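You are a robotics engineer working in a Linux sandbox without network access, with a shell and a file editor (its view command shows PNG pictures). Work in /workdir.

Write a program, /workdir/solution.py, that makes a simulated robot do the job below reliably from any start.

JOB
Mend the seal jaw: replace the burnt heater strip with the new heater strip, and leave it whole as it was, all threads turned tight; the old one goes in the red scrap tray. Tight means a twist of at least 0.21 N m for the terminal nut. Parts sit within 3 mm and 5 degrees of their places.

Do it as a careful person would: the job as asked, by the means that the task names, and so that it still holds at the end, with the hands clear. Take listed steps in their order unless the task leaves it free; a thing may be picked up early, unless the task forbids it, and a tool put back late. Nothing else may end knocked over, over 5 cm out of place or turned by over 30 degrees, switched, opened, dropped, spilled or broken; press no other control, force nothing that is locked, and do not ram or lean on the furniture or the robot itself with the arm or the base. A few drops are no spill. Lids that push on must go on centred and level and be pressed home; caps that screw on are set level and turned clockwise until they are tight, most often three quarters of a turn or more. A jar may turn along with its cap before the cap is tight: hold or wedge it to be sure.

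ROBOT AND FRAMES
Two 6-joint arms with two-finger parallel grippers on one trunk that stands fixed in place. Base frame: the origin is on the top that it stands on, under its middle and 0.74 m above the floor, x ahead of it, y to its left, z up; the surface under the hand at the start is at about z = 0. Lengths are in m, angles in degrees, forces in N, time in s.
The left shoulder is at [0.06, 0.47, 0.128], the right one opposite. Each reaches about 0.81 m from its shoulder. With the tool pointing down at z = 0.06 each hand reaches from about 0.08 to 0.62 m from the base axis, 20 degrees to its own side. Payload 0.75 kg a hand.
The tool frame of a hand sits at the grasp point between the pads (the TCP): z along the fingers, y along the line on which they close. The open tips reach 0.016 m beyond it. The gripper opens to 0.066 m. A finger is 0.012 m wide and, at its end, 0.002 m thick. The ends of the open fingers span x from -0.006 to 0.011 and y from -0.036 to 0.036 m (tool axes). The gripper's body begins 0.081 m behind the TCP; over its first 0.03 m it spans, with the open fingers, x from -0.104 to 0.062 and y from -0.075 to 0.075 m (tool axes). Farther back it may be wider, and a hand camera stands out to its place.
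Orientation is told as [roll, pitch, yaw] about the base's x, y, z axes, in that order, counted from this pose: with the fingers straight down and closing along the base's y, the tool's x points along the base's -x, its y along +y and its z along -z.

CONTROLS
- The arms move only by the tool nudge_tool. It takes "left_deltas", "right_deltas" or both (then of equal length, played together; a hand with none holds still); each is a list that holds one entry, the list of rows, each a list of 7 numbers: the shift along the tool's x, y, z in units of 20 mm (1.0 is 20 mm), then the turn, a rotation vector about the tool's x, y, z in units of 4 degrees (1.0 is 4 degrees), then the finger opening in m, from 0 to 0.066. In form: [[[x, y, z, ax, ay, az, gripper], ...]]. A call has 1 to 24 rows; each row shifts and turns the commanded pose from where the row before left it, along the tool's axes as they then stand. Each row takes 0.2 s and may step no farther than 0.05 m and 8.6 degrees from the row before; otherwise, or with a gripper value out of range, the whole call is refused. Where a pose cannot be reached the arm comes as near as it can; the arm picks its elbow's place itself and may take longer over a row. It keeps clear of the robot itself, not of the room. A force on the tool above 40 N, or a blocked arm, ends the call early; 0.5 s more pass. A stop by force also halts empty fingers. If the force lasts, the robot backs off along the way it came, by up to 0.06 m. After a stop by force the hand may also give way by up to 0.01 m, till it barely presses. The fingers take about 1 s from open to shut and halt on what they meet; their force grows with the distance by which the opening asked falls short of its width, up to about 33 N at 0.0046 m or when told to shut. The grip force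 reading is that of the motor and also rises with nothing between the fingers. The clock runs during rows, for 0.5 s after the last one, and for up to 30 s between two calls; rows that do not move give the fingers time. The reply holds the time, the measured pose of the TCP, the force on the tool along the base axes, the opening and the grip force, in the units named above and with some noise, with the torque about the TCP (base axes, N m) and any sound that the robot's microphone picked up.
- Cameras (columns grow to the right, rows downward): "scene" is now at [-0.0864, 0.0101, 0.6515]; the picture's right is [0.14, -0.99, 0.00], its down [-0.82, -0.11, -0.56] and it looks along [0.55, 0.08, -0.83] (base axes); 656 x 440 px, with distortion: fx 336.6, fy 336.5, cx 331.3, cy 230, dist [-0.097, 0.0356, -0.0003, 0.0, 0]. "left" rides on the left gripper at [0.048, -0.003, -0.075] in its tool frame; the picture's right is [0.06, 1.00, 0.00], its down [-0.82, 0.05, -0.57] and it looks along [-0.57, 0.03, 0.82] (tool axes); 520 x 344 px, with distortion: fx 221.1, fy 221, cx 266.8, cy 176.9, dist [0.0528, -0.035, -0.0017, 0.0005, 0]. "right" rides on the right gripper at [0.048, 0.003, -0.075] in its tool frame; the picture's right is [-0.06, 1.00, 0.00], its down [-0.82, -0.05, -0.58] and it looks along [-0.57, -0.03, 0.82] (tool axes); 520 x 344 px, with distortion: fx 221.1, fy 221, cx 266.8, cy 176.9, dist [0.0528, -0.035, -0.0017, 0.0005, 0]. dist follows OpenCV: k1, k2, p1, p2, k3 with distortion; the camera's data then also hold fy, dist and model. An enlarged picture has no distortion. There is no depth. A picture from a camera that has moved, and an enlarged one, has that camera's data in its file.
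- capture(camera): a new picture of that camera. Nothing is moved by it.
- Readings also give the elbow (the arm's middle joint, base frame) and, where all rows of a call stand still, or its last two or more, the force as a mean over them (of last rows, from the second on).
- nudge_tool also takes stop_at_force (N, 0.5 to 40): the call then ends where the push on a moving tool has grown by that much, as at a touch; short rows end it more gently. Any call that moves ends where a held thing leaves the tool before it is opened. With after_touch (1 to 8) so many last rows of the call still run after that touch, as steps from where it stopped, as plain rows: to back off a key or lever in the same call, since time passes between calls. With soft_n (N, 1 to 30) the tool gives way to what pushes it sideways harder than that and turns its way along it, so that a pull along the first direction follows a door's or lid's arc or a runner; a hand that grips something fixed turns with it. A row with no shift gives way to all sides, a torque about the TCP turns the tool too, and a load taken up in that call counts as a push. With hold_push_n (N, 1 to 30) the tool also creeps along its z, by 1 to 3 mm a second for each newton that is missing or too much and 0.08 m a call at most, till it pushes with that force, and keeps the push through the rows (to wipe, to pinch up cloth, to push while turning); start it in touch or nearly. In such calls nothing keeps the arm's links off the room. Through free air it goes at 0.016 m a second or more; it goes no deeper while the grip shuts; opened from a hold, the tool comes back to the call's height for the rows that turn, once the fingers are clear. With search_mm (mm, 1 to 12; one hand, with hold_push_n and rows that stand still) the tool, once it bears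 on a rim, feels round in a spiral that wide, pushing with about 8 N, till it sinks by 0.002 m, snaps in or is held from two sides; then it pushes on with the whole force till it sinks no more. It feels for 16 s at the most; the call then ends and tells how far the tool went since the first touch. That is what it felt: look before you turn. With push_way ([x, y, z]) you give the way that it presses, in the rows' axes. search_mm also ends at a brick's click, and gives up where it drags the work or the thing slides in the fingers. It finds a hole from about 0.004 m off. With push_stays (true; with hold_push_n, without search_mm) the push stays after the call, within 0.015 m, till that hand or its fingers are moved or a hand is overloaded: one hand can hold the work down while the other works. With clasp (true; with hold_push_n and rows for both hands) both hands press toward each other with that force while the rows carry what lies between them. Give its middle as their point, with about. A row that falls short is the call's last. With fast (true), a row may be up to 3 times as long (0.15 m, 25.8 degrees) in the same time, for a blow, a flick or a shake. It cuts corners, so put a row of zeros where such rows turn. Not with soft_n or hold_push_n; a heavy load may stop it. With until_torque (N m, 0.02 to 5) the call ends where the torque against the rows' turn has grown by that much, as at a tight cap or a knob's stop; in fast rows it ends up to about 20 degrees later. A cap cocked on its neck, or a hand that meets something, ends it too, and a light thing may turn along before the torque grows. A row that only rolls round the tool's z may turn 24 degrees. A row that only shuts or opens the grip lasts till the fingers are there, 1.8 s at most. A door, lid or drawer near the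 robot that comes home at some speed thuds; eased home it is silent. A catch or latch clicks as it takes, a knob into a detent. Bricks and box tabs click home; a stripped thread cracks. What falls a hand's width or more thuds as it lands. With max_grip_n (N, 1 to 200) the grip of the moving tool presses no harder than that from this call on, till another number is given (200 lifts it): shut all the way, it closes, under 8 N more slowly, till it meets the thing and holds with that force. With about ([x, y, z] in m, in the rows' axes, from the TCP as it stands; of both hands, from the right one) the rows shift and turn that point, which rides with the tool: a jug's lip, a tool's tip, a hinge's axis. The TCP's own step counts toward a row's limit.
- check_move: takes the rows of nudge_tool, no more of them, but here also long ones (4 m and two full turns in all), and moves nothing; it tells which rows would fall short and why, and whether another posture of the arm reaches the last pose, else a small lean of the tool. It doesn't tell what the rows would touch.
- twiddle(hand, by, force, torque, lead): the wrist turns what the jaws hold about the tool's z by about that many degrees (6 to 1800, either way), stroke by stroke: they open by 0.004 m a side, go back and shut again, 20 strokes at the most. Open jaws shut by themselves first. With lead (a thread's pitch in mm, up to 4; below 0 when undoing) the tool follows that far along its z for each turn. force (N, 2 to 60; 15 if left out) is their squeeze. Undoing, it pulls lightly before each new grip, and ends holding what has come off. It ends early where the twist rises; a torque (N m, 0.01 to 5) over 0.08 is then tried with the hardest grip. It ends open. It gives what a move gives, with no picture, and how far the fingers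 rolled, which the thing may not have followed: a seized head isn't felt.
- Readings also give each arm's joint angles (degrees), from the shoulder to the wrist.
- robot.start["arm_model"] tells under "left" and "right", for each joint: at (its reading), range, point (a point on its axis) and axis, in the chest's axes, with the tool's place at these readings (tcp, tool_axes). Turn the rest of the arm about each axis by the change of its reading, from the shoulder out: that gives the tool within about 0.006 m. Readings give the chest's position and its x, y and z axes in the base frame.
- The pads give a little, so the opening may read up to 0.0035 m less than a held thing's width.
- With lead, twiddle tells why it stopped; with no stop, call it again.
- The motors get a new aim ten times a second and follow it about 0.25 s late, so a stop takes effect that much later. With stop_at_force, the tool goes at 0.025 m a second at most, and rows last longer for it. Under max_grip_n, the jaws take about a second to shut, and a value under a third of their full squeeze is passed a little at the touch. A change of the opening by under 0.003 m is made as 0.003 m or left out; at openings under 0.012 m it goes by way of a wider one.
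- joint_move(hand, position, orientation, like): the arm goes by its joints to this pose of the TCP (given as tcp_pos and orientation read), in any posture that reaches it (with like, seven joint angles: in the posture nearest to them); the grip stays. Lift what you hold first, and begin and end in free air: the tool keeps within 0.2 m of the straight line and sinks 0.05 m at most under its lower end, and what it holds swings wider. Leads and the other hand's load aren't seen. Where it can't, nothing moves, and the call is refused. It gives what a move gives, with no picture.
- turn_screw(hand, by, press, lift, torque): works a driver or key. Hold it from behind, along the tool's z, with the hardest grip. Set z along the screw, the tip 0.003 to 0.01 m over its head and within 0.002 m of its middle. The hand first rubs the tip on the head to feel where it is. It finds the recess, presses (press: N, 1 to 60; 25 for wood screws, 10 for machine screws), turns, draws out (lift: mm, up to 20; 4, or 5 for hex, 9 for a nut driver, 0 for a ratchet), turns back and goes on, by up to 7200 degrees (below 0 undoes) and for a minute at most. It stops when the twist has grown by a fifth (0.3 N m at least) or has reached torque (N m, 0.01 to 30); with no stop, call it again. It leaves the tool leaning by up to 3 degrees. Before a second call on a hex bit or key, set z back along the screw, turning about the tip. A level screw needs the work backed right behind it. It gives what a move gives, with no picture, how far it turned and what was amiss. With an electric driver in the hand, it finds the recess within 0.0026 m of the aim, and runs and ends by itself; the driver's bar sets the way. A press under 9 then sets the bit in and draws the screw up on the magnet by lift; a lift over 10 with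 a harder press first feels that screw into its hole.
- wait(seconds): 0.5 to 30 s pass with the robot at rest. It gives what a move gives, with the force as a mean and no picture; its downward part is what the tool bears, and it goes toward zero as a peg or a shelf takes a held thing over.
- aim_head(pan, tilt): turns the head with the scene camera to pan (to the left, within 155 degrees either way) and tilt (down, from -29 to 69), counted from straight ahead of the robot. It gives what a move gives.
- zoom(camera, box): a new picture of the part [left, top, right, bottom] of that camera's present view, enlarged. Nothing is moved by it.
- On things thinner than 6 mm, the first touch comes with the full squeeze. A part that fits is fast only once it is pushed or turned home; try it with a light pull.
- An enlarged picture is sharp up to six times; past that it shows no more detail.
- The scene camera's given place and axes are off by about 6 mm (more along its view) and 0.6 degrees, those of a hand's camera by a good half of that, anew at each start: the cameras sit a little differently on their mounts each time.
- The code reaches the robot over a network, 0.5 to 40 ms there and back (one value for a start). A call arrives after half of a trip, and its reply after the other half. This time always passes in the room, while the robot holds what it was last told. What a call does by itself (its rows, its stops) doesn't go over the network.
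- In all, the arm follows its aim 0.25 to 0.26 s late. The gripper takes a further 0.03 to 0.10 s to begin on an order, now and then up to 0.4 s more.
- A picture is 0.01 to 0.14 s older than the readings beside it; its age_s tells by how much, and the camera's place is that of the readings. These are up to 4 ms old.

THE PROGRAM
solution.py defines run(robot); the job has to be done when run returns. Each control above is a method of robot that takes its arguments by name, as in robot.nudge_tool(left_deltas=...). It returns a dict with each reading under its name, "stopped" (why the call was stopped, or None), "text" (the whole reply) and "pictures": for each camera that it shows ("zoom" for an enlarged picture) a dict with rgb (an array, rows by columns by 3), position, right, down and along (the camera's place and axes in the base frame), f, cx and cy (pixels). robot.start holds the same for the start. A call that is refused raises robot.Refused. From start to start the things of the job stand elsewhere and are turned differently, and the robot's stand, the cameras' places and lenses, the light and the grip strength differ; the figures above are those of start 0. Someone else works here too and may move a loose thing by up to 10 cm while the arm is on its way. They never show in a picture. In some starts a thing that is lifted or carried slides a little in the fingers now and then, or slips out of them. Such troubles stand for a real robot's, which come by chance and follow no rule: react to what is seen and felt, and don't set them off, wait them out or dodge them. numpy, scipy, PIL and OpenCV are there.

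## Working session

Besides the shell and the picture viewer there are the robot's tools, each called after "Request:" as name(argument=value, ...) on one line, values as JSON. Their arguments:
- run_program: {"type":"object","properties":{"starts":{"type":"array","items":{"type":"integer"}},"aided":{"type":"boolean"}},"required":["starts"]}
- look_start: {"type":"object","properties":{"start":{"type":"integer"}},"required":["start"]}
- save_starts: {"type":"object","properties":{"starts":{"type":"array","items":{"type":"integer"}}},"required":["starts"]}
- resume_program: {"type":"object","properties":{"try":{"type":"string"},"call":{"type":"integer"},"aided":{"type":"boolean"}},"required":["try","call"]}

Start 0 reads:
time: 0.0
left_tcp_pos: [0.2862, 0.2081, 0.3165]
left_orientation: [0.6, 0.5, -0.2]
left_ft_force: [-0.7, 0.7, 0.2]
left_wrist_torque: [-0.01, -0.03, -0.01]
left_opening: 0.066
left_grip_force: 0.0
left_joint angles: [49.2, 0.5, 0.0, 72.3, 0.0, 108.0, 49.0]
left_elbow: [0.1008, 0.4231, 0.428]
right_tcp_pos: [0.3473, -0.0621, 0.2396]
right_orientation: [-0.8, 0.7, 0.2]
right_ft_force: [0.1, 0.6, 0.6]
right_wrist_torque: [0.01, -0.01, -0.01]
right_opening: 0.066
right_grip_force: 0.1
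right_joint angles: [54.8, 34.5, 0.0, 36.4, 0.1, 110.2, 54.5]
right_elbow: [0.186, -0.2911, 0.3409]
chest position: [-0.0, -0.0001, 0.1281]
chest axes: [[1.0, -0.0002, 0.0], [0.0002, 1.0, 0.0], [0.0, 0.0, 1.0]]
head pan, tilt: [7.8, 56.0]
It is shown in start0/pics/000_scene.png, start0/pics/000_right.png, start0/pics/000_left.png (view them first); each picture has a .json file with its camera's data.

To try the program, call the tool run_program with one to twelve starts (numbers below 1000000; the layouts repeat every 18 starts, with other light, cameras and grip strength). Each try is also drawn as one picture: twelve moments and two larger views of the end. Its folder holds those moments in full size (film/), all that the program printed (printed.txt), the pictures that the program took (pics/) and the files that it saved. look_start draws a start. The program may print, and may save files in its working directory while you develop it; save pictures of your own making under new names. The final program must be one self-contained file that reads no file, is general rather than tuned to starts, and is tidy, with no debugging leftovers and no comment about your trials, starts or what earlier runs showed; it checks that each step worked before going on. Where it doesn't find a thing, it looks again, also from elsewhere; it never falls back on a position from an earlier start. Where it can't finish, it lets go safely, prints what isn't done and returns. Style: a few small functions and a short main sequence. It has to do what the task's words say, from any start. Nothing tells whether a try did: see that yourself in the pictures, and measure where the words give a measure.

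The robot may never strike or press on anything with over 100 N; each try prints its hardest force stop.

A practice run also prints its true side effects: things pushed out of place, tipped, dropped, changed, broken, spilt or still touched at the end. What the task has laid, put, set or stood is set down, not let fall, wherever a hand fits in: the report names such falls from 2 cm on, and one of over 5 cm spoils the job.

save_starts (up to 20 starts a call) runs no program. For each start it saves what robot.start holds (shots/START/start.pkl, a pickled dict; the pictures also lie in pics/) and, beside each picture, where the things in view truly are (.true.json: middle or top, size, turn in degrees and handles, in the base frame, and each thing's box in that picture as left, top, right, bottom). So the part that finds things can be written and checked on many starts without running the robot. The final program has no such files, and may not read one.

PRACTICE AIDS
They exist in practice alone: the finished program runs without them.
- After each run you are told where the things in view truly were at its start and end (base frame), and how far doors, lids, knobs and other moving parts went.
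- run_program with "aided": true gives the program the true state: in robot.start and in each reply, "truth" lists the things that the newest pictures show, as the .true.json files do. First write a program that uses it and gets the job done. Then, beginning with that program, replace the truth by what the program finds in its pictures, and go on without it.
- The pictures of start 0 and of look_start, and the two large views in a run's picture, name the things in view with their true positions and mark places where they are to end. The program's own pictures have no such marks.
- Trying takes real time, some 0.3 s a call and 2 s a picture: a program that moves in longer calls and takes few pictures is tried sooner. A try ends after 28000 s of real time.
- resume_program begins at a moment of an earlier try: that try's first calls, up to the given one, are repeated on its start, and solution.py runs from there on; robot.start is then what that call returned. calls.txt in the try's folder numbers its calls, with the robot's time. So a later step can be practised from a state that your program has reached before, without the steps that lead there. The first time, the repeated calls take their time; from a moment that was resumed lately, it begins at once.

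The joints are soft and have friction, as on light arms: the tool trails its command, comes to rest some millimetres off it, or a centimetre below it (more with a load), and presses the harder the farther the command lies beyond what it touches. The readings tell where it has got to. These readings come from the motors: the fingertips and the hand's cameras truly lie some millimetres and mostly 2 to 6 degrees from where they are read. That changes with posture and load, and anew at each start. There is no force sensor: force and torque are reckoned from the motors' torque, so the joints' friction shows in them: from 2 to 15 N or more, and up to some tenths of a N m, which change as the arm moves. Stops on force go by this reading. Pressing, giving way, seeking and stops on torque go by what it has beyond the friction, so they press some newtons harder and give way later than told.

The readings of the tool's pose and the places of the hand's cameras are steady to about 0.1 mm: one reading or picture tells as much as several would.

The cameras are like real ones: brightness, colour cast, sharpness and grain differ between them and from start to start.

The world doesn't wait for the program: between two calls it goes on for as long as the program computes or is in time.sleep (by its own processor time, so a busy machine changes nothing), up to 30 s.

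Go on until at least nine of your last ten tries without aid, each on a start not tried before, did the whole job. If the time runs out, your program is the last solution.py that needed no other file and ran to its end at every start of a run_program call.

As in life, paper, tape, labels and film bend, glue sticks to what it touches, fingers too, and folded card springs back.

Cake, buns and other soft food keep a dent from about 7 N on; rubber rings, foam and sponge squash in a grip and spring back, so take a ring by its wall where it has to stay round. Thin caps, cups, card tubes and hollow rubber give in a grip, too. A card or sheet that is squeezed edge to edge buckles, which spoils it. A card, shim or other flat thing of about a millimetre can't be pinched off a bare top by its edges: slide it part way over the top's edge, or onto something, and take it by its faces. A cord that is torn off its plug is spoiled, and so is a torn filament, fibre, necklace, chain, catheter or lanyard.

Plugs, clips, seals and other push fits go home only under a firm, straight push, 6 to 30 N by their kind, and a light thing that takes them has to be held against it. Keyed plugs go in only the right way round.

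```bash
cd /workdir; ls -laR . | head -50; cat start0/pics/*.json; nproc; free -g; python3 --version
```

```text
.:
total 16
drwxr-xr-x  4 agent agent 4096 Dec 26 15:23 .
drwxr-xr-x 22 root  root  4096 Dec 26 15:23 ..
drwxr-xr-x  2 agent agent 4096 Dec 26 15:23 pics
drwxr-xr-x  3 agent agent 4096 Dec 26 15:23 start0

./pics:
total 8
drwxr-xr-x 2 agent agent 4096 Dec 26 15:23 .
drwxr-xr-x 4 agent agent 4096 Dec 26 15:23 ..

./start0:
total 12
drwxr-xr-x 3 agent agent 4096 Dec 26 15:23 .
drwxr-xr-x 4 agent agent 4096 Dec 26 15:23 ..
drwxr-xr-x 2 agent agent 4096 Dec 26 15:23 pics

./start0/pics:
total 868
drwxr-xr-x 2 agent agent   4096 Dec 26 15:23 .
drwxr-xr-x 3 agent agent   4096 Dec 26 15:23 ..
-rw-r--r-- 1 agent agent    276 Jan  1  1970 000_left.json
-rw-r--r-- 1 agent agent 247225 Jan  1  1970 000_left.png
-rw-r--r-- 1 agent agent    279 Jan  1  1970 000_right.json
-rw-r--r-- 1 agent agent 224634 Jan  1  1970 000_right.png
-rw-r--r-- 1 agent agent    273 Jan  1  1970 000_scene.json
-rw-r--r-- 1 agent agent 391684 Jan  1  1970 000_scene.png
{"position": [0.2398, 0.2046, 0.3916], "right": [-0.0558, 0.9984, 0.0116], "down": [0.8219, 0.0394, 0.5682], "along": [0.5668, 0.0413, -0.8228], "f": 221.1, "cx": 266.8, "cy": 176.9, "fy": 221.0, "dist": [0.0528, -0.035, -0.0017, 0.0005, 0], "model": "radial", "age_s": 0.084}{"position": [0.3006, -0.0592, 0.3148], "right": [0.0568, 0.9983, -0.0146], "down": [0.8235, -0.0386, 0.5659], "along": [0.5644, -0.0441, -0.8243], "f": 221.1, "cx": 266.8, "cy": 176.9, "fy": 221.0, "dist": [0.0528, -0.035, -0.0017, 0.0005, 0], "model": "radial", "age_s": 0.091}{"position": [-0.0864, 0.0101, 0.6515], "right": [0.1351, -0.9908, 0.0], "down": [-0.8217, -0.112, -0.5587], "along": [0.5536, 0.0755, -0.8293], "f": 336.6, "cx": 331.3, "cy": 230.0, "fy":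 336.5, "dist": [-0.097, 0.0356, -0.0003, 0.0, 0], "model": "radial", "age_s": 0.081}2
               total        used        free      shared  buff/cache   available
Mem:               3           0           3           0           0           3
Swap:              0           0           0
Python 3.13.15
```

View /workdir/start0/pics/000_scene.png

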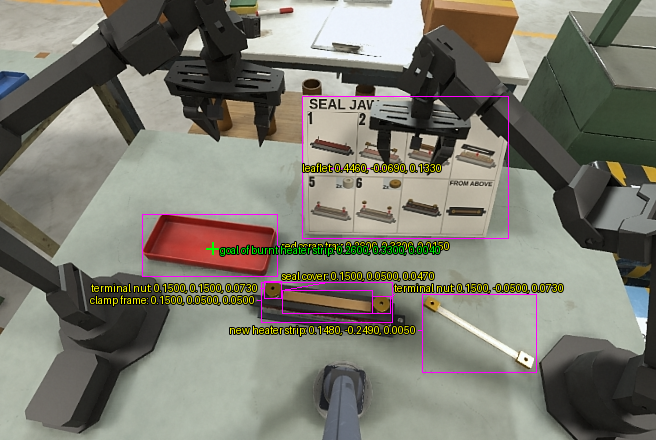

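View /workdir/start0/pics/000_right.png

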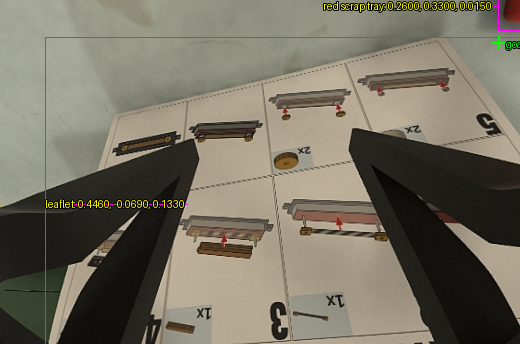

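View /workdir/start0/pics/000_left.png

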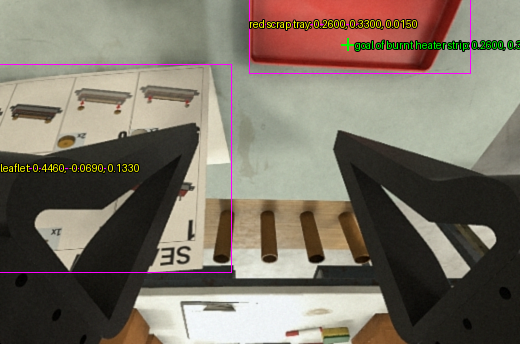

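Request:
save_starts(starts=[0,1,2,3,4,5,6,7,8,9,10,11,12,13,14,15,16,17])

```text
shots/0: start.pkl, pics/000_scene.true.json, pics/000_right.true.json, pics/000_left.true.json
shots/1: start.pkl, pics/000_scene.true.json, pics/000_right.true.json, pics/000_left.true.json
shots/2: start.pkl, pics/000_scene.true.json, pics/000_right.true.json, pics/000_left.true.json
shots/3: start.pkl, pics/000_scene.true.json, pics/000_right.true.json, pics/000_left.true.json
shots/4: start.pkl, pics/000_scene.true.json, pics/000_right.true.json, pics/000_left.true.json
shots/5: start.pkl, pics/000_scene.true.json, pics/000_right.true.json, pics/000_left.true.json
shots/6: start.pkl, pics/000_scene.true.json, pics/000_right.true.json, pics/000_left.true.json
shots/7: start.pkl, pics/000_scene.true.json, pics/000_right.true.json, pics/000_left.true.json
shots/8: start.pkl, pics/000_scene.true.json, pics/000_right.true.json, pics/000_left.true.json
shots/9: start.pkl, pics/000_scene.true.json, pics/000_right.true.json, pics/000_left.true.json
shots/10: start.pkl, pics/000_scene.true.json, pics/000_right.true.json, pics/000_left.true.json
shots/11: start.pkl, pics/000_scene.true.json, pics/000_right.true.json, pics/000_left.true.json
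shots/12: start.pkl, pics/000_scene.true.json, pics/000_right.true.json, pics/000_left.true.json
shots/13: start.pkl, pics/000_scene.true.json, pics/000_right.true.json, pics/000_left.true.json
shots/14: start.pkl, pics/000_scene.true.json, pics/000_right.true.json, pics/000_left.true.json
shots/15: start.pkl, pics/000_scene.true.json, pics/000_right.true.json, pics/000_left.true.json
shots/16: start.pkl, pics/000_scene.true.json, pics/000_right.true.json, pics/000_left.true.json
shots/17: start.pkl, pics/000_scene.true.json, pics/000_right.true.json, pics/000_left.true.json
```

Request:
look_start(start=1)

```text
time: 0.0
left_tcp_pos: [0.397, 0.4705, 0.3024]
left_orientation: [0.0, 0.8, 0.0]
left_ft_force: [0.3, -0.2, 0.0]
left_wrist_torque: [-0.05, -0.04, -0.01]
left_opening: 0.0661
left_grip_force: 0.1
left_joint angles: [-0.2, -2.1, 0.0, 78.1, 0.0, 104.8, -0.2]
left_elbow: [0.1089, 0.4699, 0.4302]
right_tcp_pos: [0.2876, -0.3613, 0.3082]
right_orientation: [-0.3, 0.7, 0.0]
right_ft_force: [-0.6, -0.3, 0.1]
right_wrist_torque: [0.01, -0.05, -0.01]
right_opening: 0.0661
right_grip_force: 0.1
right_joint angles: [25.6, -17.8, 0.0, 93.2, 0.0, 105.5, 25.5]
right_elbow: [0.028, -0.4848, 0.4321]
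chest position: [0.0001, -0.0002, 0.1281]
chest axes: [[1.0, -0.0002, 0.0], [0.0002, 1.0, 0.0], [0.0, 0.0, 1.0]]
head pan, tilt: [-9.5, 64.1]
pictures: runs/002_start1/pics/000_scene.png, runs/002_start1/pics/000_right.png, runs/002_start1/pics/000_left.png
```

```bash
cd /workdir; cat shots/0/pics/000_scene.true.json; echo; python3 -c "
import pickle
d=pickle.load(open('shots/0/start.pkl','rb'))
for k,v in d.items():
    if k=='pictures':
        for c,p in v.items(): print(c,{a:(b if a!='rgb' else b.shape) for a,b in p.items()})
    else: print(k,repr(v))
"; pip list 2>/dev/null
```

```text
{"time_s": 0.0, "things": [{"name": "new heater strip", "centre": [0.148, -0.249, 0.005], "size": [0.228, 0.022, 0.01], "yaw": -117.0, "tilt": 0, "foot_top_z": [0.0, 0.01], "box": [422, 294, 536, 372]}, {"name": "seal cover", "centre": [0.15, 0.05, 0.047], "size": [0.168, 0.036, 0.021], "yaw": -90.0, "tilt": 0, "foot_top_z": [0.036, 0.057], "box": [282, 290, 372, 313]}, {"name": "clamp frame", "centre": [0.15, 0.05, 0.05], "size": [0.244, 0.044, 0.008], "yaw": -90.0, "tilt": 0, "foot_top_z": [0.046, 0.054], "box": [261, 282, 392, 322]}, {"name": "terminal nut", "centre": [0.15, 0.15, 0.073], "size": [0.03, 0.029, 0.015], "yaw": -90.0, "tilt": 0, "foot_top_z": [0.066, 0.081], "box": [264, 281, 281, 298]}, {"name": "terminal nut", "centre": [0.15, -0.05, 0.073], "size": [0.03, 0.029, 0.015], "yaw": -90.0, "tilt": 0, "foot_top_z": [0.066, 0.081], "box": [372, 296, 390, 313]}, {"name": "red scrap tray", "top": [0.26, 0.33, 0.004], "size": [0.27, 0.1], "yaw": -90.0}, {"name": "leaflet", "centre": [0.446, -0.069, 0.133], "size": [0.42, 0.193, 0.265], "yaw": -83.0, "tilt": 0, "foot_top_z": [0.0, 0.265], "box": [302, 96, 508, 238]}, {"name": "red scrap tray", "centre": [0.26, 0.33, 0.015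], "size": [0.28, 0.11, 0.03], "yaw": -90.0, "tilt": 0, "foot_top_z": [0.0, 0.03], "box": [142, 214, 277, 276]}]}
stopped None
text 'time: 0.0\nleft_tcp_pos: [0.2862, 0.2081, 0.3165]\nleft_orientation: [0.6, 0.5, -0.2]\nleft_ft_force: [-0.7, 0.7, 0.2]\nleft_wrist_torque: [-0.01, -0.03, -0.01]\nleft_opening: 0.066\nleft_grip_force: 0.0\nleft_joint angles: [49.2, 0.5, 0.0, 72.3, 0.0, 108.0, 49.0]\nleft_elbow: [0.1008, 0.4231, 0.428]\nright_tcp_pos: [0.3473, -0.0621, 0.2396]\nright_orientation: [-0.8, 0.7, 0.2]\nright_ft_force: [0.1, 0.6, 0.6]\nright_wrist_torque: [0.01, -0.01, -0.01]\nright_opening: 0.066\nright_grip_force: 0.1\nright_joint angles: [54.8, 34.5, 0.0, 36.4, 0.1, 110.2, 54.5]\nright_elbow: [0.186, -0.2911, 0.3409]\nchest position: [-0.0, -0.0001, 0.1281]\nchest axes: [[1.0, -0.0002, 0.0], [0.0002, 1.0, 0.0], [0.0, 0.0, 1.0]]\nhead pan, tilt: [7.8, 56.0]'
time 0.0
left_tcp_pos [0.2862, 0.2081, 0.3165]
left_orientation [0.6, 0.5, -0.2]
left_ft_force [-0.7, 0.7, 0.2]
left_wrist_torque [-0.01, -0.03, -0.01]
left_opening 0.066
left_grip_force 0.0
left_joint angles [49.2, 0.5, 0.0, 72.3, 0.0, 108.0, 49.0]
left_elbow [0.1008, 0.4231, 0.428]
right_tcp_pos [0.3473, -0.0621, 0.2396]
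right_orientation [-0.8, 0.7, 0.2]
right_ft_force [0.1, 0.6, 0.6]
right_wrist_torque [0.01, -0.01, -0.01]
right_opening 0.066
right_grip_force 0.1
right_joint angles [54.8, 34.5, 0.0, 36.4, 0.1, 110.2, 54.5]
right_elbow [0.186, -0.2911, 0.3409]
chest position [-0.0, -0.0001, 0.1281]
chest axes [[1.0, -0.0002, 0.0], [0.0002, 1.0, 0.0], [0.0, 0.0, 1.0]]
head pan, tilt [7.8, 56.0]
scene {'position': array([-0.0864,  0.0101,  0.6515]), 'right': array([ 0.1351, -0.9908,  0.    ]), 'down': array([-0.8217, -0.112 , -0.5587]), 'along': array([ 0.5536,  0.0755, -0.8293]), 'f': 336.6, 'cx': 331.3, 'cy': 230.0, 'fy': 336.5, 'dist': array([-0.097 ,  0.0356, -0.0003,  0.    ,  0.    ]), 'model': 'radial', 'age_s': 0.081, 'rgb': (440, 656, 3)}
right {'position': array([ 0.3006, -0.0592,  0.3148]), 'right': array([ 0.0568,  0.9983, -0.0146]), 'down': array([ 0.8235, -0.0386,  0.5659]), 'along': array([ 0.5644, -0.0441, -0.8243]), 'f': 221.1, 'cx': 266.8, 'cy': 176.9, 'fy': 221.0, 'dist': array([ 0.0528, -0.035 , -0.0017,  0.0005,  0.    ]), 'model': 'radial', 'age_s': 0.091, 'rgb': (344, 520, 3)}
left {'position': array([0.2398, 0.2046, 0.3916]), 'right': array([-0.0558,  0.9984,  0.0116]), 'down': array([0.8219, 0.0394, 0.5682]), 'along': array([ 0.5668,  0.0413, -0.8228]), 'f': 221.1, 'cx': 266.8, 'cy': 176.9, 'fy': 221.0, 'dist': array([ 0.0528, -0.035 , -0.0017,  0.0005,  0.    ]), 'model': 'radial', 'age_s': 0.084, 'rgb': (344, 520, 3)}
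arm_model {'left': {'at': [49.16, 0.48, 0.0, 72.32, 0.04, 108.02, 48.97], 'range': [[-175.0, 175.0], [-104.0, 70.0], [0.0, 0.0], [2.0, 178.0], [-175.0, 175.0], [-105.0, 126.0], [-175.0, 175.0]], 'point': [[0.06, 0.47, -0.048], [0.06, 0.47, 0.0], [0.06, 0.47, 0.0], [0.1006, 0.423, 0.2995], [0.2255, 0.2785, 0.3587], [0.288, 0.2062, 0.3882], [0.287, 0.2073, 0.2835]], 'axis': [[0.0, 0.0, -1.0], [0.7565, 0.6539, 0.0], [0.0, 0.0, 0.0], [0.7565, 0.6539, 0.0], [-0.6247, 0.7227, -0.2957], [0.7567, 0.6538, -0.0007], [0.0099, -0.0104, 0.9999]], 'slides': [False, False, False, False, False, False, False], 'tcp': [0.2861, 0.2083, 0.1885], 'tool_axes': [[-1.0, 0.0027, 0.0091], [0.0027, 0.9999, 0.0104], [-0.0091, 0.0104, -0.9999]]}, 'right': {'at': [54.79, 34.53, 0.0, 36.41, 0.12, 110.16, 54.55], 'range': [[-175.0, 175.0], [-104.0, 70.0], [0.0, 0.0], [2.0, 178.0], [-175.0, 175.0], [-105.0, 126.0], [-175.0, 175.0]], 'point': [[0.06, -0.47, -0.048], [0.06, -0.47, 0.0], [0.06, -0.47, 0.0], [0.1864, -0.291, 0.2134], [0.2954, -0.1365, 0.2787], [0.3499, -0.0593, 0.3114], [0.3485, -0.0608, 0.2067]], 'axis': [[0.0, 0.0, 1.0], [-0.817, 0.5766, 0.0], [0.0, 0.0, 0.0], [-0.817, 0.5766, 0.0], [0.545, 0.7722, 0.3266], [-0.8174, 0.5761, 0.0019], [-0.0126, -0.0145, -0.9998]], 'slides': [False, False, False, False, False, False, False], 'tcp': [0.3474, -0.0622, 0.1117], 'tool_axes': [[-0.9999, -0.0039, 0.0119], [-0.0041, 0.9999, -0.0145], [-0.0118, -0.0145, -0.9998]]}}
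```

```bash
cd /workdir; python3 -c "
from PIL import Image
for k in range(2):
    W=Image.new('RGB',(656*3,440*3))
    for i in range(9):
        W.paste(Image.open(f'shots/{k*9+i}/pics/000_scene.png'),(656*(i%3),440*(i//3)))
    W.save(f'pics/all{k}.png')
"
```

```text
(no output)
```

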